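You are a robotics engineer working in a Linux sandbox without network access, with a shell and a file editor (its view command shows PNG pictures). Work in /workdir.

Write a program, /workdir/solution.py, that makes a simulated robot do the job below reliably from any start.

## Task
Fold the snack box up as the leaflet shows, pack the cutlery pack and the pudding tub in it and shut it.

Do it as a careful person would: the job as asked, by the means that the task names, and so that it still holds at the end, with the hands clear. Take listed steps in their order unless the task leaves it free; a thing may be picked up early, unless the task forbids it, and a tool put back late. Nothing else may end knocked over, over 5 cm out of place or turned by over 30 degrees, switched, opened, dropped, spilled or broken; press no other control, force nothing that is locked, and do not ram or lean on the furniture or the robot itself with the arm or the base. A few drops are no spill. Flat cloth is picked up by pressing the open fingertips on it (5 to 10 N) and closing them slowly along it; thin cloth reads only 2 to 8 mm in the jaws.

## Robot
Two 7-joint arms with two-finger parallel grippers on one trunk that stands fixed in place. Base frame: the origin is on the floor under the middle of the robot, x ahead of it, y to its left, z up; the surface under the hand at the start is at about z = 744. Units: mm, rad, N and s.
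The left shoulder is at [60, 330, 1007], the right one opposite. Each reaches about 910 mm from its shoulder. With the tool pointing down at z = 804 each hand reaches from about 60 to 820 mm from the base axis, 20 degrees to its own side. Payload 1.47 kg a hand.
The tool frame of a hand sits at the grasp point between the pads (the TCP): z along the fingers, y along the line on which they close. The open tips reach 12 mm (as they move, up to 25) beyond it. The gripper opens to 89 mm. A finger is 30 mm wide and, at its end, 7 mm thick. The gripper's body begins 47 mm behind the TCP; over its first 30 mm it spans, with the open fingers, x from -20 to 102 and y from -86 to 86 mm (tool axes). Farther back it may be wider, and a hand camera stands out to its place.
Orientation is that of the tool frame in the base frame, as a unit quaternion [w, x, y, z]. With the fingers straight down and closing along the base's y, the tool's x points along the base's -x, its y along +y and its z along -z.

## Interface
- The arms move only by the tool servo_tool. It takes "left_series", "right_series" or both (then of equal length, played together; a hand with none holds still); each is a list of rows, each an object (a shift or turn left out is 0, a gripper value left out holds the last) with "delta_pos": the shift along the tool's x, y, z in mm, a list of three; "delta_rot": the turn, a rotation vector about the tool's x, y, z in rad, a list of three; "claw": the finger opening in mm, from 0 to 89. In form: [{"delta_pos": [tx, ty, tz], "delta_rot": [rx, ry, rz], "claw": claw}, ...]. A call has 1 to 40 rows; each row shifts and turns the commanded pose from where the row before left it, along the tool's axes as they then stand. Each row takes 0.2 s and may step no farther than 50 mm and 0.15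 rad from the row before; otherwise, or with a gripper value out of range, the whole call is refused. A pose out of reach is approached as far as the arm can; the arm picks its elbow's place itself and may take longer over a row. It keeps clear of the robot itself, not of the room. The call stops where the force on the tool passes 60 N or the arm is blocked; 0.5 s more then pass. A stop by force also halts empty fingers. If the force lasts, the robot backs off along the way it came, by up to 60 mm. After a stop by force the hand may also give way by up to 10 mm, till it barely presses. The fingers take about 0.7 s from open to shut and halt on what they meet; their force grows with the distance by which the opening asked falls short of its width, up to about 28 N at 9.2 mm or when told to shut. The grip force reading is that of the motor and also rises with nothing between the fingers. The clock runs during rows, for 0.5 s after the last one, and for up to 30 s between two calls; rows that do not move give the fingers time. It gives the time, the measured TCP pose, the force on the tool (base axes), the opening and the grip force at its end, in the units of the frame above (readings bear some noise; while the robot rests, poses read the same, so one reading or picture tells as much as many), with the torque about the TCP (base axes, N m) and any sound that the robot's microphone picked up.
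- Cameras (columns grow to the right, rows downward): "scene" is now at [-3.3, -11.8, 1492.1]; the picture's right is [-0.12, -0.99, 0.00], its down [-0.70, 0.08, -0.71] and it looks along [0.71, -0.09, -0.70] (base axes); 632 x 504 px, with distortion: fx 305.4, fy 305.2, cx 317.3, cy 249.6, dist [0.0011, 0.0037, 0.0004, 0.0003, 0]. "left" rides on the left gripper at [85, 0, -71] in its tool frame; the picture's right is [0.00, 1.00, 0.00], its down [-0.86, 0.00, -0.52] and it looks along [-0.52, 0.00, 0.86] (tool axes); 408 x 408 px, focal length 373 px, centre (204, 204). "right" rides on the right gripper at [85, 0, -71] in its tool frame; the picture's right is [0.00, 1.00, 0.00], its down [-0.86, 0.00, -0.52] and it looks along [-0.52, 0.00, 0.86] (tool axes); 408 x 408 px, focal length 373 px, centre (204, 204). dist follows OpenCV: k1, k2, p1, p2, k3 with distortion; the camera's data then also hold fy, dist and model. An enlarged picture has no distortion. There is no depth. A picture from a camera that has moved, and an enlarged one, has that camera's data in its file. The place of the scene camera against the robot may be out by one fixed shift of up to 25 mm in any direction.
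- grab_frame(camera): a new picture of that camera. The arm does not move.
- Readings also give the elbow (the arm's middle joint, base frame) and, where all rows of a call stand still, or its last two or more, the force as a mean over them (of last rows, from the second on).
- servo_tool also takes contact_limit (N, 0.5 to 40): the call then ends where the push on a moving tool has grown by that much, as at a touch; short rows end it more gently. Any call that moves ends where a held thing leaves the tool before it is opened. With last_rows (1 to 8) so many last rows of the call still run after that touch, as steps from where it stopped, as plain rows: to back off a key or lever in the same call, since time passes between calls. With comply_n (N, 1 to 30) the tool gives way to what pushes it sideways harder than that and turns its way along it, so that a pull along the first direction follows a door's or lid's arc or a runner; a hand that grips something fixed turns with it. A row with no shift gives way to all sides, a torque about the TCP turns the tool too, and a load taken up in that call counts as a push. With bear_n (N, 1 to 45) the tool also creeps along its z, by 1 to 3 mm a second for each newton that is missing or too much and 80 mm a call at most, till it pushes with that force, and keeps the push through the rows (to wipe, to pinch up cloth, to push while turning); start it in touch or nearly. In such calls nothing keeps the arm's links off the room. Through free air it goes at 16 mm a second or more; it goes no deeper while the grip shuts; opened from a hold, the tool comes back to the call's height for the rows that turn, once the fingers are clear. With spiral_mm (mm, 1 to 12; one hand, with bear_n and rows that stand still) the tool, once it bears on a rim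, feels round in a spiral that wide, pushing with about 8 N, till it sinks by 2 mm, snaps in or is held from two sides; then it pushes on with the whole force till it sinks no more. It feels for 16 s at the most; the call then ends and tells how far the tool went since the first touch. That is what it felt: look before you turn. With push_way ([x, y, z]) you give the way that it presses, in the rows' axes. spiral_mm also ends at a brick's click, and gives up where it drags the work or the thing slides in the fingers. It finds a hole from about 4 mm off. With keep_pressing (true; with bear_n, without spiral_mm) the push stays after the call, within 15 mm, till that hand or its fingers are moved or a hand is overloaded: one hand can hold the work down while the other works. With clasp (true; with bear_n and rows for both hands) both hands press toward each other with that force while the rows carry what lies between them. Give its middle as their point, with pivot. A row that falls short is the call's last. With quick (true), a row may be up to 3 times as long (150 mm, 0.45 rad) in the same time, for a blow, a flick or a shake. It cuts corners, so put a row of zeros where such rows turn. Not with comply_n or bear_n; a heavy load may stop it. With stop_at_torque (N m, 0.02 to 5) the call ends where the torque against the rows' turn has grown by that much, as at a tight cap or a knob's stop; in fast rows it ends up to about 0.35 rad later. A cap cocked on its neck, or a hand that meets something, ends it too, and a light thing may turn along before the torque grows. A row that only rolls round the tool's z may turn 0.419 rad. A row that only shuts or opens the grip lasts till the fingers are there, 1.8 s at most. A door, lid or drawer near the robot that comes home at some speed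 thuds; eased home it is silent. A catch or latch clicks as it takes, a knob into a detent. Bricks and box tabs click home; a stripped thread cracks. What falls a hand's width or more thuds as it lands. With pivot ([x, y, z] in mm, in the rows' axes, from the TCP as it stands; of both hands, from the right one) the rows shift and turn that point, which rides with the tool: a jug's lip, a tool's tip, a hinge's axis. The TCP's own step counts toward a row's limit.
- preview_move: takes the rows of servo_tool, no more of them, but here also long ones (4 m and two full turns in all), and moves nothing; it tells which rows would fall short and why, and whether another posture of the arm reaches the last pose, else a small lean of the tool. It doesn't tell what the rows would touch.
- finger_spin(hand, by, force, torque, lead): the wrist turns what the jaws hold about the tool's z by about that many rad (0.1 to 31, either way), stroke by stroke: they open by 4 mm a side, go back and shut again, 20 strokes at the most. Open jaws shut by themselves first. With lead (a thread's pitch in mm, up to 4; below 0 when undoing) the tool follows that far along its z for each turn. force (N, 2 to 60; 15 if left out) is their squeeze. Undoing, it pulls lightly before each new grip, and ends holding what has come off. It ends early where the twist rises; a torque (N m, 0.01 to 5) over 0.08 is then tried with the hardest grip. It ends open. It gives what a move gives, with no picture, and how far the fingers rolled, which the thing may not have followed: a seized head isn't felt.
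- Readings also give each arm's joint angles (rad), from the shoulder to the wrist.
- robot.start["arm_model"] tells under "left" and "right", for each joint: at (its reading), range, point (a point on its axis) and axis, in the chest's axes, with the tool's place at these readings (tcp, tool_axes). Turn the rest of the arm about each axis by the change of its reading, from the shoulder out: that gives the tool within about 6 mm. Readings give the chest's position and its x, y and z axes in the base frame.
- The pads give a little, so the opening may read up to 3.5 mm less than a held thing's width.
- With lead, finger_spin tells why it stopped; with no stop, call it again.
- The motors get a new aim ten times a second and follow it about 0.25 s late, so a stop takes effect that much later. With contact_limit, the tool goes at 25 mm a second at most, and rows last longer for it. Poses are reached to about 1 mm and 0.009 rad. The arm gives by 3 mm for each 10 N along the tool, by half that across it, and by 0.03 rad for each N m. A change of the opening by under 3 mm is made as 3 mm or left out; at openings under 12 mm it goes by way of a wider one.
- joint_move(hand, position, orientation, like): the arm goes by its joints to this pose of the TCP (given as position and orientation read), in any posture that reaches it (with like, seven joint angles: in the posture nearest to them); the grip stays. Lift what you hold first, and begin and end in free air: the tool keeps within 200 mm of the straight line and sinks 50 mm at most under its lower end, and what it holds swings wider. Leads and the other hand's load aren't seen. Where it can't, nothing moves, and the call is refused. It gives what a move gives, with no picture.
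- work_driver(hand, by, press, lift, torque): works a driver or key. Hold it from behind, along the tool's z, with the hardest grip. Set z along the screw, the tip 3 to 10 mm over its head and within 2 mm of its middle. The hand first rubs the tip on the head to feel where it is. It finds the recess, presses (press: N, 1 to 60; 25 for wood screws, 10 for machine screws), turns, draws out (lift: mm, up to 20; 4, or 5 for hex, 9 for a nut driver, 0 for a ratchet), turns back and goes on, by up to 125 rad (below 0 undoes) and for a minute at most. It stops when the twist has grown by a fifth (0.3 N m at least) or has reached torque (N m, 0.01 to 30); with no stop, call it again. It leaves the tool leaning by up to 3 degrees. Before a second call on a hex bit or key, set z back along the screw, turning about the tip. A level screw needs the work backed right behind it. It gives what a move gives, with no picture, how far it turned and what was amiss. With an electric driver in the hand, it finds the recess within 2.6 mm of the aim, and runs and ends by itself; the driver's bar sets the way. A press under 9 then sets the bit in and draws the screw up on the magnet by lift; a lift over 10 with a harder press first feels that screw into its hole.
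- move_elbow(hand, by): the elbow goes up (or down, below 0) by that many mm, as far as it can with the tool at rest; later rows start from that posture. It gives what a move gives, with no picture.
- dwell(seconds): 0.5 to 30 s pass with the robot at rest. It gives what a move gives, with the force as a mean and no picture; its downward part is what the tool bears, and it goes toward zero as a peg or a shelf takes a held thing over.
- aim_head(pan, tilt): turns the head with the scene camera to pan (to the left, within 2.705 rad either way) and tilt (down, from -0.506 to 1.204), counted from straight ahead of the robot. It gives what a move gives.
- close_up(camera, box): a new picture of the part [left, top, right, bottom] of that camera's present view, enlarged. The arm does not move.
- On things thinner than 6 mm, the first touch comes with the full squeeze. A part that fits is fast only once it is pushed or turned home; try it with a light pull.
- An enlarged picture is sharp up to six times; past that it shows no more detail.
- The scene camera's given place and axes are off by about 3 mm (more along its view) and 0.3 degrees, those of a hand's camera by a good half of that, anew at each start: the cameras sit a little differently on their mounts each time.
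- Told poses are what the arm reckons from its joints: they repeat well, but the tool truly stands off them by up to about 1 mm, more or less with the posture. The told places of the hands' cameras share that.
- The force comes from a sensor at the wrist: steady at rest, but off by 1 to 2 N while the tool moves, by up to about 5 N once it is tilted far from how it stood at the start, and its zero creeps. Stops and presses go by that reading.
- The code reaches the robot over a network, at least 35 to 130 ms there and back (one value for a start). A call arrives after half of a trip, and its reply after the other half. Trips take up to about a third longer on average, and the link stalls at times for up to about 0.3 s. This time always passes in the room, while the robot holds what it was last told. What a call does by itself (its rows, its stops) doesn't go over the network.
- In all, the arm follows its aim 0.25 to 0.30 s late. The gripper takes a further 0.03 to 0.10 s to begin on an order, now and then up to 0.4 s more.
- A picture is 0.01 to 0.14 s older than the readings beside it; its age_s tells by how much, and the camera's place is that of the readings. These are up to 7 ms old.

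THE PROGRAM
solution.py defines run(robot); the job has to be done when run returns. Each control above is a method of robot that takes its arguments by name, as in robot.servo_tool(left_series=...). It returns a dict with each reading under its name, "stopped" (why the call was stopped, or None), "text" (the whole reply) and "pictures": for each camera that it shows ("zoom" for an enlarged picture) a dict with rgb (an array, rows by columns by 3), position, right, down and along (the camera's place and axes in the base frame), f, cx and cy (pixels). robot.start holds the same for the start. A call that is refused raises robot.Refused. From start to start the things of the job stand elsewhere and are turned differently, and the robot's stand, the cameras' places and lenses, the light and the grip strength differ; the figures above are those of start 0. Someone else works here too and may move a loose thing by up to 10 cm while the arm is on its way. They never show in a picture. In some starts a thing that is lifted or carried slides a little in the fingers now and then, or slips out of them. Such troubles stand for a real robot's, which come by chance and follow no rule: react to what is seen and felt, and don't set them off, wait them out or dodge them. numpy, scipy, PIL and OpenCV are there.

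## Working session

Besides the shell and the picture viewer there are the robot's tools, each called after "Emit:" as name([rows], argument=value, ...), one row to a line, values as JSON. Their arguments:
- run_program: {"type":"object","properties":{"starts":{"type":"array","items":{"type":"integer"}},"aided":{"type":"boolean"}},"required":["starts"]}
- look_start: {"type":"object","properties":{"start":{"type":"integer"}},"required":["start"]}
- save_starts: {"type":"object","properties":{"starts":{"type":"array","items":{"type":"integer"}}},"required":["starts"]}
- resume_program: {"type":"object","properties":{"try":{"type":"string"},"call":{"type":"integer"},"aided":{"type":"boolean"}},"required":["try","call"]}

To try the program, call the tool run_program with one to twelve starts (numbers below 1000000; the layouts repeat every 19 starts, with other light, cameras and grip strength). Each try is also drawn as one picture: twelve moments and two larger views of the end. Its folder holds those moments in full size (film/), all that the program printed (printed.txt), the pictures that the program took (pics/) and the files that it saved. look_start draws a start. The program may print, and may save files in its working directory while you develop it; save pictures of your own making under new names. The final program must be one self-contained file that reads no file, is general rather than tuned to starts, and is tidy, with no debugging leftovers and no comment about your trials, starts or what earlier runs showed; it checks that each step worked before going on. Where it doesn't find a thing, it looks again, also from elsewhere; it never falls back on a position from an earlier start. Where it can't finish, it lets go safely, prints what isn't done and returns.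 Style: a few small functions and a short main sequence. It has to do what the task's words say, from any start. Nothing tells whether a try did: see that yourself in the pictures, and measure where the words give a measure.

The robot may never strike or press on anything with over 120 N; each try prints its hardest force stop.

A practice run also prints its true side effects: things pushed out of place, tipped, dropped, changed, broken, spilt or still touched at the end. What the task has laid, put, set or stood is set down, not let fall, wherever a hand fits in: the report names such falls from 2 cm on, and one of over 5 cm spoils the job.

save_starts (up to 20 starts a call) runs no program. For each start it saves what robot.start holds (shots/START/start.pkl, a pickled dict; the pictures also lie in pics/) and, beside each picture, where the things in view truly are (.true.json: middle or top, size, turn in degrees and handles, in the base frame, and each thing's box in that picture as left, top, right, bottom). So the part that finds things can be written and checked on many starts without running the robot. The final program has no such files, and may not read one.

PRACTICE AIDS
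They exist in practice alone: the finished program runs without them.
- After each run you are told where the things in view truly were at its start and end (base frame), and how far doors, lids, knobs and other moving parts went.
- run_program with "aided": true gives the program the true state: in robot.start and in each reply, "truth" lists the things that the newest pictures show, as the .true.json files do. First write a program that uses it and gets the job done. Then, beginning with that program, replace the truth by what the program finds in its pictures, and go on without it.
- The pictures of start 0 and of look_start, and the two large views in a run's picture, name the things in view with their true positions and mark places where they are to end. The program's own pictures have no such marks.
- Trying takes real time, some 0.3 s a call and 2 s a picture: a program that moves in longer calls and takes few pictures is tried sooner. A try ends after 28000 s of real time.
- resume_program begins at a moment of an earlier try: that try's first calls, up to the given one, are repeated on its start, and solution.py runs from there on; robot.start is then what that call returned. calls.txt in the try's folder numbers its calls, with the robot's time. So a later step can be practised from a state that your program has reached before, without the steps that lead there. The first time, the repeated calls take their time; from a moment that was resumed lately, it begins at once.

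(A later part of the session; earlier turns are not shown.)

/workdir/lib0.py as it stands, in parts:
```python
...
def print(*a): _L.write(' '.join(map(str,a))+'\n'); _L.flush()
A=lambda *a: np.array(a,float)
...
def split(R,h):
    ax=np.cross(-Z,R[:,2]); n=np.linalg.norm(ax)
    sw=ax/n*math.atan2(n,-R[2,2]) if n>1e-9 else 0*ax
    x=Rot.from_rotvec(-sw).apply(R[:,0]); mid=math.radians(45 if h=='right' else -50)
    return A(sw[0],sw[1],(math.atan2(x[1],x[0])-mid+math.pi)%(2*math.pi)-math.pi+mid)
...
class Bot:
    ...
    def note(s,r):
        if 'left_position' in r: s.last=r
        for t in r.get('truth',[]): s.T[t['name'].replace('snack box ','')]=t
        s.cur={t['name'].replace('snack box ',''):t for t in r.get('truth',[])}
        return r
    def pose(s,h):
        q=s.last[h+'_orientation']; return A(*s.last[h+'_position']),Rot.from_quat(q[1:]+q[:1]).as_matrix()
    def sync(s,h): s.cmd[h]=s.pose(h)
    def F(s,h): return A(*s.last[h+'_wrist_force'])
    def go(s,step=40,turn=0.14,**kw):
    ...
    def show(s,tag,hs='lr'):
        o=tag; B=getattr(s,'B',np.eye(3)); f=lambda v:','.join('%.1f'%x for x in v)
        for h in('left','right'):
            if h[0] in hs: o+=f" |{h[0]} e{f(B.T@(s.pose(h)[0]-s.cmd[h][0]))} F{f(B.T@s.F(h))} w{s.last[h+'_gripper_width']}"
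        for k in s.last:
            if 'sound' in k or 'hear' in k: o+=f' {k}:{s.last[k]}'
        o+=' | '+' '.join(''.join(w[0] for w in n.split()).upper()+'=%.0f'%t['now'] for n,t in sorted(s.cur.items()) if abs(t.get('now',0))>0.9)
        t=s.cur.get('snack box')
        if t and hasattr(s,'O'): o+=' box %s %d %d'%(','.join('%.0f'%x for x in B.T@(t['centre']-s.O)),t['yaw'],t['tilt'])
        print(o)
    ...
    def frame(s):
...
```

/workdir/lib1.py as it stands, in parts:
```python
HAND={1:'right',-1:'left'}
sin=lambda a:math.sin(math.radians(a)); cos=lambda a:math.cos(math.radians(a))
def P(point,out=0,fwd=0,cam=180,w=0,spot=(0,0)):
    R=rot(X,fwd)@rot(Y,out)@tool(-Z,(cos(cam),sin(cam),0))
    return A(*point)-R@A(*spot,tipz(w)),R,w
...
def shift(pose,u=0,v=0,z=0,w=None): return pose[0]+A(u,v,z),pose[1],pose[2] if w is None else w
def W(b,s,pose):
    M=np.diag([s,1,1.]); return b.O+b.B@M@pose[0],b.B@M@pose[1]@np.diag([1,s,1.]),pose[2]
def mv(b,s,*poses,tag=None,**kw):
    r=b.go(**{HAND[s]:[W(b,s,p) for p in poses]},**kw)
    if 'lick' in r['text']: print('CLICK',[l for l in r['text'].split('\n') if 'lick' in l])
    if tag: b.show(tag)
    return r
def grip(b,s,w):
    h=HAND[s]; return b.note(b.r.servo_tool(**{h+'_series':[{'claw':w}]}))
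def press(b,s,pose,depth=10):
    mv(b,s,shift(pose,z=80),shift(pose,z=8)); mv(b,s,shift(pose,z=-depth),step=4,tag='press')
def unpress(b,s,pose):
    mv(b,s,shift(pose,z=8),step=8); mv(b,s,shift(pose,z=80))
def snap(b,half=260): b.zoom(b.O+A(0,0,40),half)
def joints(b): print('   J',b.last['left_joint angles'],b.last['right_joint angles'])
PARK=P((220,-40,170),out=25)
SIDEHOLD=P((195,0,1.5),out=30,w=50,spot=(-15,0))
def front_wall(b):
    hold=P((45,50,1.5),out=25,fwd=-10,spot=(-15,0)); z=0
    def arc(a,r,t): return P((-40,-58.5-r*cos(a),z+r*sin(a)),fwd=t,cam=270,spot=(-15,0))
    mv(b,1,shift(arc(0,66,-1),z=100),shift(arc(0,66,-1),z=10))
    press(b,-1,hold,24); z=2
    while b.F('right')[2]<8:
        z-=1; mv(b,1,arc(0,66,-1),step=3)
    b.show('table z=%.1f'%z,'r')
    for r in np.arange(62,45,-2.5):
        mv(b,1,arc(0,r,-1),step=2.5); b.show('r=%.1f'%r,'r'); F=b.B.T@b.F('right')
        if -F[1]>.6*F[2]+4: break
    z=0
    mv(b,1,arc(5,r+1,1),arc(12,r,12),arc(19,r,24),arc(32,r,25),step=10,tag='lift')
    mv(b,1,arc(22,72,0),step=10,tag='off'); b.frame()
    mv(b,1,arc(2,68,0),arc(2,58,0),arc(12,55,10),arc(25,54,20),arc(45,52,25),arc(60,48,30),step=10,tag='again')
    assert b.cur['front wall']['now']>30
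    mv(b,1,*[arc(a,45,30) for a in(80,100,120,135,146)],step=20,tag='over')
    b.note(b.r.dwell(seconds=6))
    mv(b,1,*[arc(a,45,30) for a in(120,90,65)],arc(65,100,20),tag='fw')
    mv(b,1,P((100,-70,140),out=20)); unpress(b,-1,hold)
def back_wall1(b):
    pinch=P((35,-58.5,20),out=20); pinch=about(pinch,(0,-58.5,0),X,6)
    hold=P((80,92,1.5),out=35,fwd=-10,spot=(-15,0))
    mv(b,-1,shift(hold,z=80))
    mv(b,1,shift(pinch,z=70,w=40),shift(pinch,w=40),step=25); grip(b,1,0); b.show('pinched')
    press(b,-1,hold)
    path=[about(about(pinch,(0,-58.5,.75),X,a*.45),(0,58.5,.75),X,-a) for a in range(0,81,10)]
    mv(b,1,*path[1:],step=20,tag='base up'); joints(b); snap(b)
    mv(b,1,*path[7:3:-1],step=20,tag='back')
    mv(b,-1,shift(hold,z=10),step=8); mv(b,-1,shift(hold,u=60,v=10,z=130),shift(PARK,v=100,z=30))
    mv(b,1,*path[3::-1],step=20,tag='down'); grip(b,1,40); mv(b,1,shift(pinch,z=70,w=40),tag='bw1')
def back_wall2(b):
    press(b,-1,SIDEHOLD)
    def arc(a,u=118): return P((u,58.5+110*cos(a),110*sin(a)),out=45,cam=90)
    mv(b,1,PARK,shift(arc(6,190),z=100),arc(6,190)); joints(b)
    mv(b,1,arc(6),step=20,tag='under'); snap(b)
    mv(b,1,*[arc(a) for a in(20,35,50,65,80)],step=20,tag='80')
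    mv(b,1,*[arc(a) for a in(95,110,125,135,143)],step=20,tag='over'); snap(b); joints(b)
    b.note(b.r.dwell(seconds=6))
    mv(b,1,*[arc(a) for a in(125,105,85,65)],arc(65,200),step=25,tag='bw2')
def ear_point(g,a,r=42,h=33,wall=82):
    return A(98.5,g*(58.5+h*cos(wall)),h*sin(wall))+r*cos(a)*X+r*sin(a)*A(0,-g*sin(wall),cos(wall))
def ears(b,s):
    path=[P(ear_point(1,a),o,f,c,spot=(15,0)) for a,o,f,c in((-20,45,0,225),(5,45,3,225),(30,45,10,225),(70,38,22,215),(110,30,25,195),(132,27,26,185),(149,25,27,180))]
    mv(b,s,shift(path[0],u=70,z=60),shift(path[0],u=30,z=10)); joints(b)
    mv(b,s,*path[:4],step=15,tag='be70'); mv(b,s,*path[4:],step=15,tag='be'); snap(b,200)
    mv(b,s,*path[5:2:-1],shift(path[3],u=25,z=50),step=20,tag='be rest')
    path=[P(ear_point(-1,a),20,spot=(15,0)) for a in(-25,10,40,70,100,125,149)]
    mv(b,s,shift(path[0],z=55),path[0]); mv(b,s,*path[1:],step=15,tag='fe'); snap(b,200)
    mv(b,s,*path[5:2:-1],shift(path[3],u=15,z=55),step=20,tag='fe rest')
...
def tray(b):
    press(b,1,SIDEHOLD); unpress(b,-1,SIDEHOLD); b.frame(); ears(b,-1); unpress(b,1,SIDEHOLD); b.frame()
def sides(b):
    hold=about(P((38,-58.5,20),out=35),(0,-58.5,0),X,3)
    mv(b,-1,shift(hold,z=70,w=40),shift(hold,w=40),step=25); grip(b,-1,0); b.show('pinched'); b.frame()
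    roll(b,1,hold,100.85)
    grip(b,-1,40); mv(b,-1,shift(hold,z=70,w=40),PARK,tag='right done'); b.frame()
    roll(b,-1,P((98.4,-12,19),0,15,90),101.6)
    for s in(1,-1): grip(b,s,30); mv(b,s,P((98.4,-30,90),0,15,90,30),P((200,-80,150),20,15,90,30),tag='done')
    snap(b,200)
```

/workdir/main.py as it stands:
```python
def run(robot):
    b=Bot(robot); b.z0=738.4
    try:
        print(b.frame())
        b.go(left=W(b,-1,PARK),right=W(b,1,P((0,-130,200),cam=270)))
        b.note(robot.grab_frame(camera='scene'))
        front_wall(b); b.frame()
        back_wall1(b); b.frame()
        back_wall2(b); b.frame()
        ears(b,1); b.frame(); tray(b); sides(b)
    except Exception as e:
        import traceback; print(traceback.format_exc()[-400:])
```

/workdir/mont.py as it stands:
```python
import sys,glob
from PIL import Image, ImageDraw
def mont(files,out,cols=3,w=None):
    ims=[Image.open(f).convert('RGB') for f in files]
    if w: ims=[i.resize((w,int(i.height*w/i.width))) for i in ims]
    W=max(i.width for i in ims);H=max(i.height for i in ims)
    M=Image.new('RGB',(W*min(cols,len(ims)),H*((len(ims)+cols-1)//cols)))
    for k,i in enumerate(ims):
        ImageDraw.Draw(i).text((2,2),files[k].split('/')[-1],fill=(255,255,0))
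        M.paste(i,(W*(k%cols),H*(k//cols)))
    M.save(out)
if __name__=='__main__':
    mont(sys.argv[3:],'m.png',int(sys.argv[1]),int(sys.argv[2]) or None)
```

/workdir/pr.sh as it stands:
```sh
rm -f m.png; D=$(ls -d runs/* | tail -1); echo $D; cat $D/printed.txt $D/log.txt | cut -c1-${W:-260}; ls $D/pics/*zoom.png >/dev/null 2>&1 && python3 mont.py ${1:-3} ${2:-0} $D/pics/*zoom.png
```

Emit:
run_program(starts=[10], aided=true)

```text
start 10: the program ran to its end; ended at 28 s after 19 calls; force stops 1, the hardest at 76 N; side effects: snack box is still touched; picture: runs/023_start10/film.png
truly, at the start (base frame, mm): snack box middle [490.0, -201.0, 739.0], turned -92.0 degrees; cutlery pack middle [656.0, 57.0, 755.0], turned 11.0 degrees; snack box inside top [494.0, -201.0, 740.0], turned -92.0 degrees; pudding tub middle [751.0, 156.0, 764.0], turned -77.0 degrees; snack box right outer wall middle [484.0, -333.0, 739.0], turned to -0.0 degrees (shut 90.0, open 0.0); snack box right back ear middle [572.0, -329.0, 739.0], turned to 0.0 degrees (shut 90.0, open 0.0); snack box right wall top middle [483.0, -366.0, 739.0], turned to -0.0 degrees (shut 90.0, open 0.0); snack box back wall middle [579.0, -205.0, 739.0], turned to -0.0 degrees (shut 90.0, open 0.0); snack box right inner wall middle [481.0, -399.0, 739.0], turned to 0.0 degrees (shut 90.0, open 0.0); snack box right front ear middle [397.0, -321.0, 739.0], turned to -0.0 degrees (shut 90.0, open 0.0); snack box right lid wing middle [664.0, -324.0, 739.0], turned to 0.0 degrees (shut 90.0, open 0.0); snack box front wall middle [401.0, -197.0, 739.0], turned to 0.0 degrees (shut 90.0, open 0.0); snack box lid middle [668.0, -209.0, 739.0], turned to 0.0 degrees (shut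 90.0, open 0.0); snack box left inner wall middle [498.0, -3.0, 739.0], turned to 0.0 degrees (shut 90.0, open 0.0); snack box left back ear middle [583.0, -80.0, 739.0], turned to 0.0 degrees (shut 90.0, open 0.0); snack box left outer wall middle [496.0, -69.0, 739.0], turned to -0.0 degrees (shut 90.0, open 0.0)
truly, at the end (base frame, mm): snack box middle [515.0, -203.0, 739.0], turned -93.0 degrees; cutlery pack middle [668.0, 60.0, 755.0], turned 13.0 degrees; snack box inside top [519.0, -204.0, 740.0], turned -93.0 degrees; pudding tub middle [760.0, 162.0, 764.0], turned -75.0 degrees; snack box front wall middle [427.0, -199.0, 745.0], turned to 12.0 degrees (shut 90.0, open 0.0); snack box back wall middle [605.0, -208.0, 739.0], turned to -0.0 degrees (shut 90.0, open 0.0); snack box left outer wall middle [522.0, -72.0, 739.0], turned to 0.2 degrees (shut 90.0, open 0.0); snack box left back ear middle [609.0, -83.0, 739.0], turned to 0.0 degrees (shut 90.0, open 0.0); snack box left front ear middle [434.0, -75.0, 745.0], turned to 0.0 degrees (shut 90.0, open 0.0); snack box left wall top middle [523.0, -38.0, 739.0], turned to -0.1 degrees (shut 90.0, open 0.0); snack box lid middle [693.0, -212.0, 739.0], turned to -0.0 degrees (shut 90.0, open 0.0); snack box left inner wall middle [525.0, -6.0, 739.0], turned to -0.2 degrees (shut 90.0, open 0.0); snack box left lid wing middle [700.0, -96.0, 739.0], turned to 0.0 degrees (shut 90.0, open 0.0); snack box right back ear middle [597.0, -332.0, 739.0], turned to 0.0 degrees (shut 90.0, open 0.0); snack box right outer wall middle [509.0, -335.0, 739.0], turned to 0.0 degrees (shut 90.0, open 0.0); snack box right lid wing middle [689.0, -328.0, 739.0], turned to 0.0 degrees (shut 90.0, open 0.0)
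truly, parts that move: snack box right outer wall turns from 90 (shut) to 0 (open) degrees: -0 at the start, -0 to -0 on the way, 0 at the end; snack box right back ear turns from 90 (shut) to 0 (open) degrees: 0 at the start, 0 to 0 on the way, 0 at the end; snack box right wall top turns from 90 (shut) to 0 (open) degrees: -0 at the start, -0 to -0 on the way, -0 at the end; snack box back wall turns from 90 (shut) to 0 (open) degrees: -0 at the start, -0 to -0 on the way, -0 at the end; snack box right inner wall turns from 90 (shut) to 0 (open) degrees: 0 at the start, 0 to 0 on the way, 0 at the end; snack box right front ear turns from 90 (shut) to 0 (open) degrees: -0 at the start, -0 to -0 on the way, 0 at the end; snack box right lid wing turns from 90 (shut) to 0 (open) degrees: 0 at the start, 0 to 0 on the way, 0 at the end; snack box front wall turns from 90 (shut) to 0 (open) degrees: 0 at the start, -0.1 to 12 on the way, 12 at the end
```

```bash
cd /workdir && bash pr.sh 4 400
```

```text
runs/023_start10
(array([ 489.7, -200.8,  738.4]), -92.42)
press |l e1.8,3.1,22.9 F-11.4,-12.2,29.2 w0.0 |r e0.5,-0.6,0.6 F0.1,0.0,0.0 w0.0 |  box 1,1,1 -92 0
table z=-3.0 |r e-0.3,-0.1,2.6 F2.2,-4.0,11.2 w0.0 |  box 1,1,1 -92 0
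r=62.0 |r e-0.4,-4.0,2.6 F3.9,-12.5,21.3 w0.0 |  box 1,2,1 -92 0
STOP stopped in row 1 (right hand): the force on the tool passed its limit at 76 N (the reading
r=59.5 |r e0.0,0.0,0.0 F0.1,-0.2,0.9 w0.0 |  box 2,2,1 -92 0
r=57.0 |r e-0.3,-4.3,2.6 F5.4,-11.8,21.0 w0.0 |  box 2,2,1 -92 0
r=54.5 |r e-0.9,-3.6,2.8 F4.2,-12.0,19.5 w0.0 |  box 2,3,1 -93 0
r=52.0 |r e-0.9,-6.0,2.8 F4.2,-15.6,22.7 w0.0 |  box 2,3,1 -93 0
r=49.5 |r e-1.0,-8.2,2.8 F4.4,-19.6,25.3 w0.0 |  box 2,3,1 -93 0
lift |l e-0.6,0.5,-0.1 F-1.3,0.3,2.2 w0.0 |r e-1.0,-0.6,-1.0 F-0.2,-0.2,-0.2 w0.0 | FW=1 box 2,9,1 -93 0
off |l e-0.6,0.4,-0.2 F-1.5,-0.1,2.4 w0.0 |r e-0.6,-1.6,-0.1 F0.1,-0.1,-0.2 w0.0 | FW=1 box 2,9,1 -93 0
again |l e-0.7,0.9,-0.1 F-1.0,1.3,1.8 w0.0 |r e-1.4,-0.7,-0.3 F0.1,0.1,-0.1 w0.0 | FW=12 box -1,16,1 -93 0
Traceback (most recent call last):
  File "solution.py", line 198, in run
    front_wall(b); b.frame()
    ~~~~~~~~~~^^^
  File "solution.py", line 135, in front_wall
    assert b.cur['front wall']['now']>30
           ^^^^^^^^^^^^^^^^^^^^^^^^^^^^^
AssertionError
```

```bash
cd /workdir && python3 - <<'E'
s=open('lib1.py').read()
a=s.index('def front_wall'); c=s.index("    assert b.cur['front wall']")
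s=s[:a]+'''def front_wall(b):
    hold=P((45,50,1.5),out=25,fwd=-10,spot=(-15,0)); z=0
    def arc(a,r,t): return P((-40,-58.5-r*cos(a),z+r*sin(a)),fwd=t,cam=270,spot=(-15,0))
    mv(b,1,shift(arc(0,66,-1),z=100),shift(arc(0,66,-1),z=10))
    press(b,-1,hold,15); z=2; tare=b.F('right'); feel=lambda:b.B.T@(b.F('right')-tare)
    while feel()[2]<1.2:
        z-=.6; mv(b,1,arc(0,66,-1),step=3)
    b.show('table z=%.1f'%z,'r')
    for r in np.arange(64.5,45,-1.5):
        mv(b,1,arc(0,r,-1),step=1); b.show('r=%.1f z=%.1f'%(r,z),'r'); F=feel()
        if -F[1]>.65*F[2]+3: break
        z+=np.clip((F[2]-3.5)/8,-.5,1)
    mv(b,1,arc(5,r,1),arc(12,r-1,12),arc(19,r-2,24),arc(32,r-2,25),step=10,tag='lift')
    mv(b,1,arc(22,72,0),step=10,tag='off'); b.frame()
    mv(b,1,arc(2,68,0),arc(2,58,0),arc(12,55,10),arc(25,54,20),arc(45,52,25),arc(60,48,30),step=10,tag='again')
'''+s[c:]
a=s.index('def press'); c=s.index('def unpress')
s=s[:a]+'''def press(b,s,pose,force=9):
    h=HAND[s]; mv(b,s,shift(pose,z=80),shift(pose,z=8)); tare=b.F(h); d=A(0,0,-3)
    for i in range(10):
        mv(b,s,shift(pose,*d),step=4); err=b.B.T@(b.F(h)-tare)-force*Z
        if np.linalg.norm(err)<.22*force: break
        d+=.45*err
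    b.show('press%d'%i,h[0])
'''+s[c:]
open('lib1.py','w').write(s)
E
cat lib0.py lib1.py main.py > solution.py
```

```text
(no output)
```

Emit:
run_program(starts=[10], aided=true)

```text
start 10: the program ran to its end; ended at 166 s after 101 calls; force stops 0; side effects: snack box front is still touched; picture: runs/024_start10/film.png
truly, at the start (base frame, mm): snack box middle [490.0, -201.0, 739.0], turned -92.0 degrees; cutlery pack middle [656.0, 57.0, 755.0], turned 11.0 degrees; snack box inside top [494.0, -201.0, 740.0], turned -92.0 degrees; pudding tub middle [751.0, 156.0, 764.0], turned -77.0 degrees; snack box right outer wall middle [484.0, -333.0, 739.0], turned to -0.0 degrees (shut 90.0, open 0.0); snack box right back ear middle [572.0, -329.0, 739.0], turned to 0.0 degrees (shut 90.0, open 0.0); snack box right wall top middle [483.0, -366.0, 739.0], turned to -0.0 degrees (shut 90.0, open 0.0); snack box back wall middle [579.0, -205.0, 739.0], turned to -0.0 degrees (shut 90.0, open 0.0); snack box right inner wall middle [481.0, -399.0, 739.0], turned to 0.0 degrees (shut 90.0, open 0.0); snack box right front ear middle [397.0, -321.0, 739.0], turned to -0.0 degrees (shut 90.0, open 0.0); snack box right lid wing middle [664.0, -324.0, 739.0], turned to 0.0 degrees (shut 90.0, open 0.0); snack box front wall middle [401.0, -197.0, 739.0], turned to 0.0 degrees (shut 90.0, open 0.0); snack box lid middle [668.0, -209.0, 739.0], turned to 0.0 degrees (shut 90.0, open 0.0); snack box left inner wall middle [498.0, -3.0, 739.0], turned to 0.0 degrees (shut 90.0, open 0.0); snack box left back ear middle [583.0, -80.0, 739.0], turned to 0.0 degrees (shut 90.0, open 0.0); snack box left outer wall middle [496.0, -69.0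, 739.0], turned to -0.0 degrees (shut 90.0, open 0.0)
truly, at the end (base frame, mm): snack box middle [514.0, -310.0, 745.0], turned -106.0 degrees; cutlery pack middle [656.0, 57.0, 755.0], turned 11.0 degrees; snack box inside top [517.0, -311.0, 746.0], turned -106.0 degrees; pudding tub middle [751.0, 156.0, 764.0], turned -77.0 degrees; snack box left front ear middle [486.0, -173.0, 768.0], turned to 20.7 degrees (shut 90.0, open 0.0); snack box right front ear middle [437.0, -398.0, 789.0], turned to 69.6 degrees (shut 90.0, open 0.0); snack box front wall middle [444.0, -289.0, 772.0], turned to 63.1 degrees (shut 90.0, open 0.0); snack box right outer wall middle [478.0, -437.0, 753.0], turned to -0.1 degrees (shut 90.0, open 0.0); snack box right wall top middle [469.0, -469.0, 755.0], turned to 0.1 degrees (shut 90.0, open 0.0); snack box left outer wall middle [549.0, -183.0, 739.0], turned to 3.5 degrees (shut 90.0, open 0.0); snack box right inner wall middle [460.0, -501.0, 757.0], turned to 0.0 degrees (shut 90.0, open 0.0); snack box left wall top middle [558.0, -151.0, 739.0], turned to 1.1 degrees (shut 90.0, open 0.0); snack box left inner wall middle [567.0, -119.0, 740.0], turned to 0.1 degrees (shut 90.0, open 0.0); snack box right back ear middle [559.0, -448.0, 774.0], turned to 21.3 degrees (shut 90.0, open 0.0); snack box left back ear middle [629.0, -212.0, 752.0], turned to 1.9 degrees (shut 90.0, open 0.0); snack box back wall middle [597.0, -332.0, 759.0], turned to 26.6 degrees (shut 90.0, open 0.0)
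truly, parts that move: snack box right outer wall turns from 90 (shut) to 0 (open) degrees: -0 at the start, -7.4 to 0.7 on the way, -0.1 at the end; snack box right back ear turns from 90 (shut) to 0 (open) degrees: 0 at the start, 0 to 36.4 on the way, 21.3 at the end; snack box right wall top turns from 90 (shut) to 0 (open) degrees: -0 at the start, -0.4 to 2.6 on the way, 0.1 at the end; snack box back wall turns from 90 (shut) to 0 (open) degrees: -0 at the start, -0 to 79.8 on the way, 26.6 at the end; snack box right inner wall turns from 90 (shut) to 0 (open) degrees: 0 at the start, -0.4 to 3 on the way, 0 at the end; snack box right front ear turns from 90 (shut) to 0 (open) degrees: -0 at the start, -13.9 to 137.1 on the way, 69.6 at the end; snack box right lid wing turns from 90 (shut) to 0 (open) degrees: 0 at the start, -46 to 0.1 on the way, -15.7 at the end; snack box front wall turns from 90 (shut) to 0 (open) degrees: 0 at the start, 0 to 144.8 on the way, 63.1 at the end
```

```bash
cd /workdir && bash pr.sh 4 400
```

```text
runs/024_start10
(array([ 489.7, -200.8,  738.4]), -92.42)
press9 |l e-2.8,6.4,12.0 F-7.9,-0.6,12.4 w0.0 |  box 19,2,1 -92 0
table z=-1.0 |r e0.1,0.3,0.8 F1.7,-1.4,3.9 w0.0 |  box 19,2,1 -92 0
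r=64.5 z=-1.0 |r e0.0,-1.1,0.8 F1.5,-3.9,6.4 w0.0 |  box 19,2,1 -92 0
r=63.0 z=-0.6 |r e-0.1,0.2,0.5 F-0.1,0.1,0.0 w0.0 |  box 19,2,1 -92 0
r=61.5 z=-0.9 |r e-0.3,-0.6,0.5 F1.7,-3.0,5.3 w0.0 |  box 19,2,1 -92 0
r=60.0 z=-0.7 |r e-0.0,-0.2,0.5 F0.0,-0.3,0.1 w0.0 |  box 19,2,1 -92 0
r=58.5 z=-1.0 |r e-0.2,-1.2,0.8 F1.7,-4.6,6.7 w0.0 |  box 19,2,1 -92 0
r=57.0 z=-0.6 |r e-0.2,-2.6,0.3 F0.7,-6.0,5.0 w0.0 |  box 19,2,1 -92 0
r=55.5 z=-0.3 |r e-0.1,-4.0,0.2 F0.7,-7.9,6.1 w0.0 |  box 19,2,1 -92 0
lift |l e-0.6,8.4,12.2 F-2.4,5.4,9.7 w0.0 |r e-0.5,-4.0,-1.3 F-1.0,-8.2,1.2 w0.0 | FW=26 box 20,5,1 -93 0
off |l e-0.4,7.8,12.0 F-2.8,3.6,9.8 w0.0 |r e-0.4,-0.2,0.7 F0.1,0.0,0.2 w0.0 | FW=7 box 20,5,1 -93 0
again |l e-0.3,7.7,12.0 F-2.6,4.1,9.3 w0.0 |r e-0.1,-0.7,0.6 F-0.8,-2.1,-0.4 w0.0 | FW=58 box -0,2,1 -93 0
over |l e-0.3,7.7,12.0 F-2.6,3.8,9.9 w0.0 |r e0.0,-1.1,1.4 F0.6,-5.7,5.4 w0.0 | FW=144 LFE=-8 RFE=-8 box -0,2,1 -93 0
fw |l e-0.3,7.4,12.0 F-2.7,3.8,9.0 w0.0 |r e0.1,-0.8,0.1 F0.0,-0.3,-0.3 w0.0 | FW=85 box -0,1,1 -93 0
pinched |l e1.7,-0.5,0.1 F-1.1,-0.7,-2.1 w0.0 |r e0.1,-0.4,-0.0 F0.1,0.1,0.1 w2.0 | FW=84 box 0,-1,1 -93 0
press9 |l e-2.2,4.1,8.1 F-7.8,-1.5,8.3 w0.0 | FW=84 box 1,-1,1 -94 0
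base up |l e-1.0,4.4,8.4 F-5.5,0.3,7.7 w0.0 |r e2.9,-0.3,0.8 F4.1,-1.6,0.9 w2.0 | BW=80 FW=48 LOW=1 box 3,48,59 -94 80
   J [0.555, 1.059, 0.07, 1.119, 0.717, 0.899, -1.435] [2.651, -0.805, -2.489, 1.328, 0.009, 1.714, -1.248]
back |l e-1.2,4.2,8.3 F-5.2,0.5,6.7 w0.0 |r e2.0,-0.2,0.8 F4.8,-2.9,2.1 w2.0 | BW=40 FW=66 box 2,13,39 -94 41
down |l e0.8,0.9,-0.2 F-0.5,-0.5,-0.9 w0.0 |r e0.1,0.4,0.2 F-0.1,-0.1,-0.1 w2.0 | BW=29 FW=84 box -1,-0,1 -93 0
bw1 |l e-0.0,0.3,-0.4 F-0.6,-0.5,-1.0 w0.0 |r e0.0,0.2,0.4 F-0.2,-0.1,0.4 w40.0 | BW=29 FW=79 box -0,-11,29 -97 29
press9 |l e-2.1,4.0,6.9 F-5.6,-1.3,8.7 w50.4 | BW=27 FW=79 box 11,-6,1 -96 0
   J [0.52, 0.571, 0.089, 1.957, 0.892, 0.538, -1.862] [2.295, -0.918, -2.62, 1.531, 0.374, 1.082, -0.564]
under |l e-2.1,3.8,6.9 F-5.6,-0.6,8.4 w50.4 |r e1.4,-0.1,0.6 F1.9,0.1,0.4 w0.0 | BW=44 LOW=2 RLW=-46 box 11,-6,5 -96 2
80 |l e0.1,3.1,6.8 F-3.7,-1.3,7.7 w50.4 |r e0.5,-0.1,0.1 F0.8,1.2,0.2 w0.0 | LIW=5 LOW=2 LWT=5 RBE=24 RLW=-16 box 10,-12,31 -98 11
over |l e2.1,2.7,6.7 F-2.0,-0.9,7.7 w50.4 |r e0.2,0.6,0.7 F0.3,0.0,0.2 w0.0 | BW=23 FW=79 RBE=21 box 14,-19,1 -100 0
   J [0.518, 0.574, 0.096, 1.953, 0.897, 0.536, -1.868] [1.976, -0.222, -2.393, 2.421, 0.747, 0.97, -0.859]
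bw2 |l e2.1,2.7,6.7 F-2.3,-1.2,8.0 w50.0 |r e0.1,0.1,0.3 F0.1,0.0,0.8 w0.0 | FW=79 RBE=21 RLW=-16 box 14,-19,1 -100 0
   J [0.518, 0.574, 0.096, 1.955, 0.897, 0.534, -1.866] [1.712, -0.822, -2.159, 2.058, 0.096, 0.871, -2.78]
be70 |l e0.7,3.0,6.7 F-3.1,-0.8,7.0 w50.4 |r e11.3,5.3,5.8 F13.6,-0.0,12.7 w0.0 | BW=35 RBE=36 RLW=-16 box -3,-5,1 -101 0
be |l e-0.7,3.3,6.7 F-4.9,-2.0,8.4 w50.4 |r e0.1,0.2,0.5 F-0.1,-0.3,0.4 w0.0 | BW=30 RBE=22 RLW=-16 box -9,-5,1 -101 0
be rest |l e-0.7,3.3,6.7 F-5.4,-1.7,8.3 w50.4 |r e0.5,0.6,0.4 F-0.1,-0.2,0.4 w0.0 | RBE=22 RLW=-16 box -9,-5,1 -101 0
fe |l e-0.2,3.4,6.7 F-4.3,-1.3,8.2 w50.4 |r e1.0,1.0,0.4 F0.4,0.5,-0.1 w0.0 | BW=30 FW=75 RBE=22 RFE=137 box -8,-3,1 -100 0
fe rest |l e-0.2,3.4,6.8 F-4.9,-1.6,8.5 w50.4 |r e0.3,0.2,0.1 F0.1,-0.7,0.2 w0.0 | FW=75 RBE=22 RFE=70 box -8,-3,1 -100 0
press0 |r e0.5,1.6,2.8 F-0.9,-0.8,8.9 w50.4 | RBE=22 RFE=70 RLW=-16 box 0,-0,1 -100 0
   J [0.267, 0.77, 0.215, 1.628, 0.934, 0.799, -2.822] [1.564, -0.48, -2.058, 2.494, 0.138, 0.59, -2.014]
be70 |l e-0.3,0.0,0.1 F-0.9,-0.8,-1.3 w0.0 |r e0.7,1.6,2.7 F-0.5,-1.2,9.0 w50.4 | BW=27 LBE=-2 RBE=22 RFE=70 box 0,-0,1 -100 0
be |l e0.3,0.3,0.5 F-0.7,-0.3,-0.6 w0.0 |r e0.7,1.6,2.7 F-0.5,-1.0,9.3 w50.4 | BW=27 LBE=-2 RBE=22 RFE=70 box 0,-0,1 -100 0
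be rest |l e0.3,0.2,0.0 F-1.3,-0.6,-1.4 w0.0 |r e0.7,1.6,2.7 F-0.7,-1.1,9.7 w50.8 | LBE=-2 RBE=22 RFE=70 RLW=-16 box 0,-0,1 -100 0
fe |l e-6.4,4.7,2.1 F-9.7,-0.8,3.1 w0.0 |r e4.2,3.4,3.0 F4.6,0.0,7.8 w50.4 | FW=92 LFE=10 LWT=1 RBE=21 RFE=70 RLW=-16 box 24,24,1 -106 0
fe rest |l e-0.3,1.0,0.4 F-0.3,-0.5,-0.7 w0.0 |r e2.4,3.4,2.8 F1.7,0.6,8.3 w50.4 | FW=85 LFE=10 LWT=1 RBE=21 RFE=70 RLW=-16 box 23,29,1 -108 0
SHORT |l e3.9,11.4,30.4 F-1.4,-3.4,31.8 w43.6 |r e0.8,0.4,0.2 F0.2,0.1,0.3 w50.0 | BW=27 FW=82 LFE=11 LWT=1 RBE=21 RFE=70 box 47,43,2 -104 0
t: 165.8
left_position: [457.5, -190.4, 808.8]
left_orientation: [-0.216, -0.548, 0.775, -0.229]
left_wrist_force: [-2.8, 2.4, 31.8]
left_ft_torque: [-0.44, -0.54, 0.13]
left_gripper_width: 43.6
left_grasp_force: 3.2
left_joint angles: [0.354, 0.714, 0.555, 1.808, 0.497, 0.361, -1.623]
left_elbow: [261.9, 226.0, 1198.9]
right_position: [426.4, -414.1, 847.4]
right_orientation: [-0.164, 0.742, 0.618, 0.201]
right_wrist_force: [0.0, -0.2, 0.3]
right_ft_torque: [0.0, -0.02, 0.0]
right_gripper_width: 50.0
right_grasp_force: 0.0
right_joint angles: [1.105, -0.222, -1.567, 2.464, 0.384, 0.855, -2.114]
right_elbow: [78.0, -411.0, 1293.0]
left joints allow a turn about the tool's z of: [2.443, -5.061]
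chest position: [-0.5, 0.3, 1007.0]
chest axes: [[1.0, 0.0, 0.0006], [0.0, 1.0, -0.0003], [-0.0006, 0.0003, 1.0]]
head pan, tilt: [-0.134, 0.888]
0),step=25); grip(b,-1,0); b.show('pinched'); b.frame()
    ~~^^^^^^^^^^^^^^^^^^^^^^^^^^^^^^^^^^^^^^^^^^^^^^^^^^^^^
  File "solution.py", line 106, in mv
    r=b.go(**{HAND[s]:[W(b,s,p) for p in poses]},**kw)
  File "solution.py", line 60, in go
    s.show('SHORT'); print(r['text']); raise RuntimeError('short')
                                       ^^^^^^^^^^^^^^^^^^^^^^^^^^^
RuntimeError: short
```

```bash
cd /workdir && python3 - <<'E'
s=open('lib1.py').read()
s=s.replace("d+=.45*err","d+=.45*err*A(s,1,1)")
s=s.replace("tag='down'); grip(b,1,40); mv(b,1,shift(pinch,z=70,w=40),tag='bw1')","tag='down'); press(b,-1,SIDEHOLD); grip(b,1,40); mv(b,1,shift(pinch,z=70,w=40),tag='bw1')")
s=s.replace("def back_wall2(b):\n    press(b,-1,SIDEHOLD)\n","def back_wall2(b):\n")
s=s.replace("; b.show('r=%.1f z=%.1f'%(r,z),'r')","")
s+='''
def need(b,name,lo):
    snap(b); v=b.T[name]['now']; print('== t',b.last['t'],name,v,b.frame()); assert v>lo
'''
s=s.replace("ears(b,-1); unpress","ears(b,-1); need(b,'left back ear',55); need(b,'left front ear',55); unpress")
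s=s.replace("tag='right done'); b.frame()","tag='right done'); need(b,'right inner wall',70)")
open('lib1.py','w').write(s)
s=open('lib0.py').read()
s=s.replace("s.show('SHORT'); print(r['text']);","s.show('SHORT'); print([l for l in r['text'].split('\\n') if 'joint' in l or not l.startswith(('left_','right_','chest','head'))]);")
s=s.replace("""if h[0] in hs: o+=f" |{h[0]} e{f(B.T@(s.pose(h)[0]-s.cmd[h][0]))} F{f(B.T@s.F(h))} w{s.last[h+'_gripper_width']}\"""","""e=B.T@(s.pose(h)[0]-s.cmd[h][0]); w=s.last[h+'_gripper_width']
            if h[0] in hs: o+=f" |{h[0]}"+(f" e{f(e)}" if np.linalg.norm(e)>2.5 else '')+f" F{f(B.T@s.F(h))}"+(f" w{w}" if w else '')""")
open('lib0.py','w').write(s)
s=open('lib1.py').read().replace("if tag: b.show(tag)","if tag: b.show(tag,HAND[s][0])");open('lib1.py','w').write(s)
E
cat > main.py <<'E'
def run(robot):
    b=Bot(robot); b.z0=738.4
    try:
        print(b.frame())
        b.go(left=W(b,-1,PARK),right=W(b,1,P((0,-130,200),cam=270)))
        b.note(robot.grab_frame(camera='scene'))
        front_wall(b); need(b,'front wall',70)
        back_wall1(b); b.frame()
        back_wall2(b); need(b,'back wall',70)
        ears(b,1); need(b,'right back ear',55); tray(b); sides(b)
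    except Exception as e:
        import traceback; print(traceback.format_exc()[-200:])
E
cat lib0.py lib1.py main.py > solution.py
```

```text
(no output)
```

Emit:
run_program(starts=[10], aided=true)

```text
start 10: the program ran to its end; ended at 104 s after 62 calls; force stops 0; side effects: snack box left inner is still touched; picture: runs/025_start10/film.png
truly, at the start (base frame, mm): snack box middle [490.0, -201.0, 739.0], turned -92.0 degrees; cutlery pack middle [656.0, 57.0, 755.0], turned 11.0 degrees; snack box inside top [494.0, -201.0, 740.0], turned -92.0 degrees; pudding tub middle [751.0, 156.0, 764.0], turned -77.0 degrees; snack box right outer wall middle [484.0, -333.0, 739.0], turned to -0.0 degrees (shut 90.0, open 0.0); snack box right back ear middle [572.0, -329.0, 739.0], turned to 0.0 degrees (shut 90.0, open 0.0); snack box right wall top middle [483.0, -366.0, 739.0], turned to -0.0 degrees (shut 90.0, open 0.0); snack box back wall middle [579.0, -205.0, 739.0], turned to -0.0 degrees (shut 90.0, open 0.0); snack box right inner wall middle [481.0, -399.0, 739.0], turned to 0.0 degrees (shut 90.0, open 0.0); snack box right front ear middle [397.0, -321.0, 739.0], turned to -0.0 degrees (shut 90.0, open 0.0); snack box right lid wing middle [664.0, -324.0, 739.0], turned to 0.0 degrees (shut 90.0, open 0.0); snack box front wall middle [401.0, -197.0, 739.0], turned to 0.0 degrees (shut 90.0, open 0.0); snack box lid middle [668.0, -209.0, 739.0], turned to 0.0 degrees (shut 90.0, open 0.0); snack box left inner wall middle [498.0, -3.0, 739.0], turned to 0.0 degrees (shut 90.0, open 0.0); snack box left back ear middle [583.0, -80.0, 739.0], turned to 0.0 degrees (shut 90.0, open 0.0); snack box left outer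 wall middle [496.0, -69.0, 739.0], turned to -0.0 degrees (shut 90.0, open 0.0)
truly, at the end (base frame, mm): snack box middle [497.0, -199.0, 739.0], turned -92.0 degrees; cutlery pack middle [656.0, 57.0, 755.0], turned 11.0 degrees; snack box inside top [501.0, -199.0, 740.0], turned -92.0 degrees; pudding tub middle [751.0, 156.0, 764.0], turned -77.0 degrees; snack box left inner wall middle [503.0, -1.0, 739.0], turned to 0.1 degrees (shut 90.0, open 0.0); snack box left wall top middle [502.0, -34.0, 739.0], turned to -0.1 degrees (shut 90.0, open 0.0); snack box left outer wall middle [501.0, -67.0, 739.0], turned to -0.0 degrees (shut 90.0, open 0.0); snack box left front ear middle [439.0, -73.0, 768.0], turned to 0.0 degrees (shut 90.0, open 0.0); snack box left back ear middle [585.0, -77.0, 753.0], turned to 0.6 degrees (shut 90.0, open 0.0); snack box right lid wing middle [658.0, -320.0, 796.0], turned to 1.1 degrees (shut 90.0, open 0.0); snack box right back ear middle [577.0, -326.0, 753.0], turned to -0.1 degrees (shut 90.0, open 0.0); snack box right inner wall middle [491.0, -397.0, 741.0], turned to 1.2 degrees (shut 90.0, open 0.0); snack box right wall top middle [492.0, -364.0, 739.0], turned to 1.1 degrees (shut 90.0, open 0.0); snack box right outer wall middle [493.0, -331.0, 739.0], turned to 0.2 degrees (shut 90.0, open 0.0); snack box left lid wing middle [665.0, -88.0, 796.0], turned to 0.5 degrees (shut 90.0, open 0.0); snack box front wall middle [435.0, -197.0, 770.0], turned to 83.8 degrees (shut 90.0, open 0.0)
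truly, parts that move: snack box right outer wall turns from 90 (shut) to 0 (open) degrees: -0 at the start, -0 to 0.5 on the way, 0.2 at the end; snack box right back ear turns from 90 (shut) to 0 (open) degrees: 0 at the start, -0.1 to 0 on the way, -0.1 at the end; snack box right wall top turns from 90 (shut) to 0 (open) degrees: -0 at the start, -0 to 1.1 on the way, 1.1 at the end; snack box back wall turns from 90 (shut) to 0 (open) degrees: -0 at the start, -0 to 79.6 on the way, 28.3 at the end; snack box right inner wall turns from 90 (shut) to 0 (open) degrees: 0 at the start, 0 to 1.2 on the way, 1.2 at the end; snack box right front ear turns from 90 (shut) to 0 (open) degrees: -0 at the start, -12.2 to -0 on the way, 0 at the end; snack box right lid wing turns from 90 (shut) to 0 (open) degrees: 0 at the start, -1.4 to 1.1 on the way, 1.1 at the end; snack box front wall turns from 90 (shut) to 0 (open) degrees: 0 at the start, 0 to 143.9 on the way, 83.8 at the end
```

```bash
cd /workdir && bash pr.sh 4 400
```

```text
runs/025_start10
(array([ 489.7, -200.8,  738.4]), -92.42)
press4 |l e4.1,3.7,13.1 F-1.2,-0.8,12.9 |  box 0,0,1 -92 0
table z=-1.6 |r F1.3,-3.7,7.1 |  box 0,0,1 -92 0
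lift |r e0.2,-4.2,-0.7 F-0.2,-7.4,0.6 | BW=1 FW=23 box -0,5,2 -92 1
off |r F-0.0,0.2,-0.1 | FW=6 box -0,5,1 -92 0
again |r F0.4,-2.6,-0.1 | FW=57 box -1,2,1 -92 0
over |r e-0.4,-0.7,2.4 F-0.1,-3.1,6.1 | FW=143 LFE=-7 RFE=-7 box -1,2,1 -92 0
fw |r F0.0,-0.3,0.0 | FW=84 box -1,2,1 -92 0
== t 47.6 front wall 84.2 (array([ 496.2, -200.3,  738.4]), -92.19)
pinched |l F-0.9,-0.7,-2.0 |r F0.1,-0.3,0.2 w2.0 | FW=84 box -0,-0,1 -92 0
press4 |l e2.4,2.6,7.4 F-1.0,-1.9,7.0 | FW=84 box -0,-0,1 -92 0
base up |r F0.4,-0.9,-0.6 w2.0 | BW=80 FW=48 LOW=1 box -0,48,59 -92 80
   J [0.501, 0.972, 0.077, 1.274, 0.752, 0.867, -1.511] [2.475, -1.044, -2.033, 1.295, -0.311, 1.754, -1.007]
back |r F0.7,0.0,0.3 w2.0 | BW=40 FW=66 box -1,13,39 -92 40
down |r F-0.1,-0.1,0.4 w2.0 | BW=29 FW=84 box -1,-1,1 -92 0
press3 |l e2.4,3.0,6.4 F-1.4,-1.4,7.8 w50.4 | BW=29 FW=84 box -0,-0,1 -92 0
bw1 |r F-0.1,-0.0,-0.1 w40.0 | BW=29 FW=84 box -0,-0,1 -92 0
   J [0.478, 0.518, 0.084, 2.044, 0.967, 0.515, -1.909] [2.154, -1.192, -2.222, 1.386, -0.112, 1.112, -0.283]
under |r e6.9,2.6,2.7 F7.5,2.6,2.2 | BW=29 RLW=-1 box -1,0,2 -92 1
80 |r F-0.0,0.3,0.5 | BW=28 RIW=1 RLW=1 RWT=1 box -1,1,1 -92 0
over |r F-0.0,0.1,0.3 | FW=84 RIW=1 RWT=1 box -1,1,1 -92 0
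   J [0.478, 0.517, 0.082, 2.044, 0.967, 0.515, -1.908] [1.511, -0.757, -1.854, 2.372, 0.031, 0.794, -0.321]
bw2 |r F-0.1,-0.2,0.4 | FW=84 RIW=1 RLW=1 RWT=1 box -1,1,1 -92 0
== t 104.0 back wall 28.3 (array([ 496.8, -198.9,  738.4]), -91.8)
n need
    snap(b); v=b.T[name]['now']; print('== t',b.last['t'],name,v,b.frame()); assert v>lo
                                                                                    ^^^^
AssertionError
```

View /workdir/m.png

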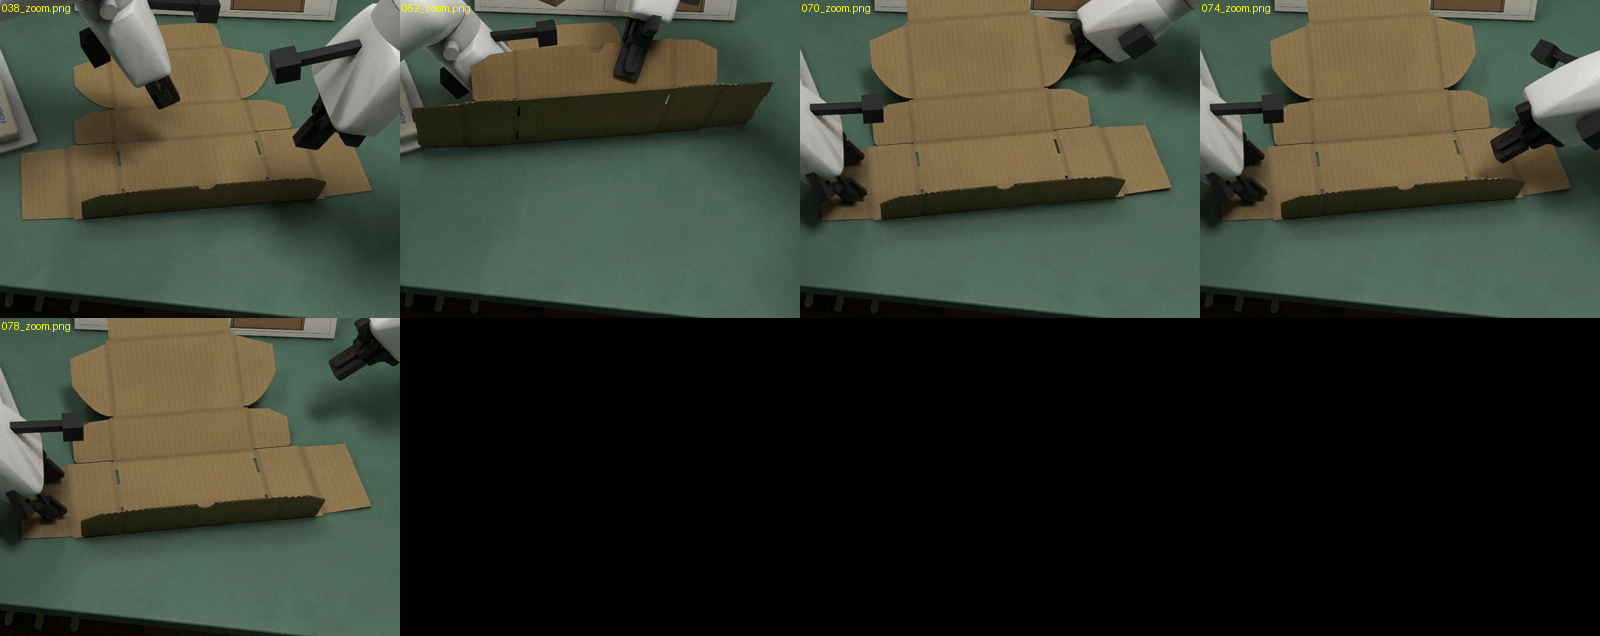

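```bash
cd /workdir && sed -n 46,56p runs/025_start10/calls.txt | cut -c1-100
```

```text
46 72.4 s servo_tool
47 74.4 s servo_tool
48 75.7 s servo_tool
49 76.6 s servo_tool
50 77.5 s servo_tool
51 78.4 s servo_tool
52 79.7 s servo_tool
53 81.6 s servo_tool
54 87.3 s servo_tool
55 88.8 s servo_tool
56 88.9 s close_up
```

```bash
cd /workdir && python3 - <<'E'
s=open('lib1.py').read()
a=s.index('def back_wall2'); c=s.index('def ear_point')
s=s[:a]+'''def back_wall2(b):
    def arc(a,u=126): return P((u,58.5+128*cos(a),128*sin(a)),out=55)
    mv(b,1,PARK,shift(arc(9,190),z=100),arc(9,190)); joints(b)
    mv(b,1,arc(9),step=20,tag='under')
    mv(b,1,*[arc(a) for a in(20,35,50)],step=20,tag='50')
    mv(b,1,*[arc(a) for a in(65,80,95)],step=20,tag='95'); snap(b)
    mv(b,1,arc(110),arc(122,118),arc(132,108),arc(141,98),step=20,tag='over'); snap(b); joints(b)
    b.note(b.r.dwell(seconds=6))
    mv(b,1,arc(125,120),*[arc(a) for a in(105,85,65)],arc(65,200),step=25,tag='bw2')
'''+s[c:]
s=s.replace("mv(b,s,shift(pose,z=8),step=8); mv(b,s,shift(pose,z=80))","mv(b,s,shift(pose,z=12),step=8); mv(b,s,shift(pose,z=80)); b.sync(HAND[s])")
open('lib1.py','w').write(s)
E
cat > mk.sh <<'E'
# usage: mk.sh "body"
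cat lib0.py lib1.py - > solution.py <<EOF
def run(robot):
    b=Bot(robot); b.z0=738.4
    try:
        b.r.start.setdefault('pictures',{})['scene']=b.note(robot.grab_frame(camera='scene'))['pictures']['scene']; print(b.frame())
        $1
    except Exception as e:
        import traceback; print(traceback.format_exc()[-200:])
EOF
E
bash mk.sh "back_wall2(b); need(b,'back wall',70); ears(b,1); need(b,'right back ear',55); tray(b); sides(b)"
```

```text
(no output)
```

Emit:
resume_program(try="025_start10", call=53, aided=true)

```text
start 10: the program ran to its end; ended at 104 s after 11 calls; force stops 0; side effects: snack box left inner is still touched; picture: runs/026_start10/film.png
truly, at the start (base frame, mm): snack box middle [490.0, -201.0, 739.0], turned -92.0 degrees; cutlery pack middle [656.0, 57.0, 755.0], turned 11.0 degrees; snack box inside top [494.0, -201.0, 740.0], turned -92.0 degrees; pudding tub middle [751.0, 156.0, 764.0], turned -77.0 degrees; snack box right outer wall middle [484.0, -333.0, 739.0], turned to -0.0 degrees (shut 90.0, open 0.0); snack box right back ear middle [572.0, -329.0, 739.0], turned to 0.0 degrees (shut 90.0, open 0.0); snack box right wall top middle [483.0, -366.0, 739.0], turned to -0.0 degrees (shut 90.0, open 0.0); snack box back wall middle [579.0, -205.0, 739.0], turned to -0.0 degrees (shut 90.0, open 0.0); snack box right inner wall middle [481.0, -399.0, 739.0], turned to 0.0 degrees (shut 90.0, open 0.0); snack box right front ear middle [397.0, -321.0, 739.0], turned to -0.0 degrees (shut 90.0, open 0.0); snack box right lid wing middle [664.0, -324.0, 739.0], turned to 0.0 degrees (shut 90.0, open 0.0); snack box front wall middle [401.0, -197.0, 739.0], turned to 0.0 degrees (shut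 90.0, open 0.0); snack box lid middle [668.0, -209.0, 739.0], turned to 0.0 degrees (shut 90.0, open 0.0); snack box left inner wall middle [498.0, -3.0, 739.0], turned to 0.0 degrees (shut 90.0, open 0.0); snack box left back ear middle [583.0, -80.0, 739.0], turned to 0.0 degrees (shut 90.0, open 0.0); snack box left outer wall middle [496.0, -69.0, 739.0], turned to -0.0 degrees (shut 90.0, open 0.0)
truly, at the end (base frame, mm): snack box middle [494.0, -200.0, 739.0], turned -92.0 degrees; cutlery pack middle [656.0, 57.0, 755.0], turned 11.0 degrees; snack box inside top [498.0, -200.0, 740.0], turned -92.0 degrees; pudding tub middle [751.0, 156.0, 764.0], turned -77.0 degrees; snack box left inner wall middle [503.0, -2.0, 739.0], turned to 0.2 degrees (shut 90.0, open 0.0); snack box left wall top middle [501.0, -35.0, 739.0], turned to -0.1 degrees (shut 90.0, open 0.0); snack box left outer wall middle [500.0, -68.0, 739.0], turned to -0.0 degrees (shut 90.0, open 0.0); snack box left front ear middle [438.0, -73.0, 768.0], turned to 0.0 degrees (shut 90.0, open 0.0); snack box left back ear middle [582.0, -79.0, 757.0], turned to -0.7 degrees (shut 90.0, open 0.0); snack box right lid wing middle [635.0, -317.0, 825.0], turned to 38.0 degrees (shut 90.0, open 0.0); snack box right back ear middle [571.0, -327.0, 757.0], turned to 0.0 degrees (shut 90.0, open 0.0); snack box right inner wall middle [486.0, -398.0, 739.0], turned to -0.0 degrees (shut 90.0, open 0.0); snack box left lid wing middle [654.0, -91.0, 813.0], turned to -1.3 degrees (shut 90.0, open 0.0); snack box right wall top middle [487.0, -365.0, 739.0], turned to -0.0 degrees (shut 90.0, open 0.0); snack box right outer wall middle [489.0, -332.0, 739.0], turned to 0.1 degrees (shut 90.0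, open 0.0); snack box front wall middle [433.0, -197.0, 770.0], turned to 83.8 degrees (shut 90.0, open 0.0)
truly, parts that move: snack box right outer wall turns from 90 (shut) to 0 (open) degrees: -0 at the start, -0 to 0.5 on the way, 0.1 at the end; snack box right back ear turns from 90 (shut) to 0 (open) degrees: 0 at the start, 0 to 0 on the way, 0 at the end; snack box right wall top turns from 90 (shut) to 0 (open) degrees: -0 at the start, -0 to -0 on the way, -0 at the end; snack box back wall turns from 90 (shut) to 0 (open) degrees: -0 at the start, -0 to 79.6 on the way, 29 at the end; snack box right inner wall turns from 90 (shut) to 0 (open) degrees: 0 at the start, 0 to 0 on the way, -0 at the end; snack box right front ear turns from 90 (shut) to 0 (open) degrees: -0 at the start, -12.2 to -0 on the way, 0 at the end; snack box right lid wing turns from 90 (shut) to 0 (open) degrees: 0 at the start, 0 to 38 on the way, 38 at the end; snack box front wall turns from 90 (shut) to 0 (open) degrees: 0 at the start, 0 to 143.9 on the way, 83.8 at the end
```

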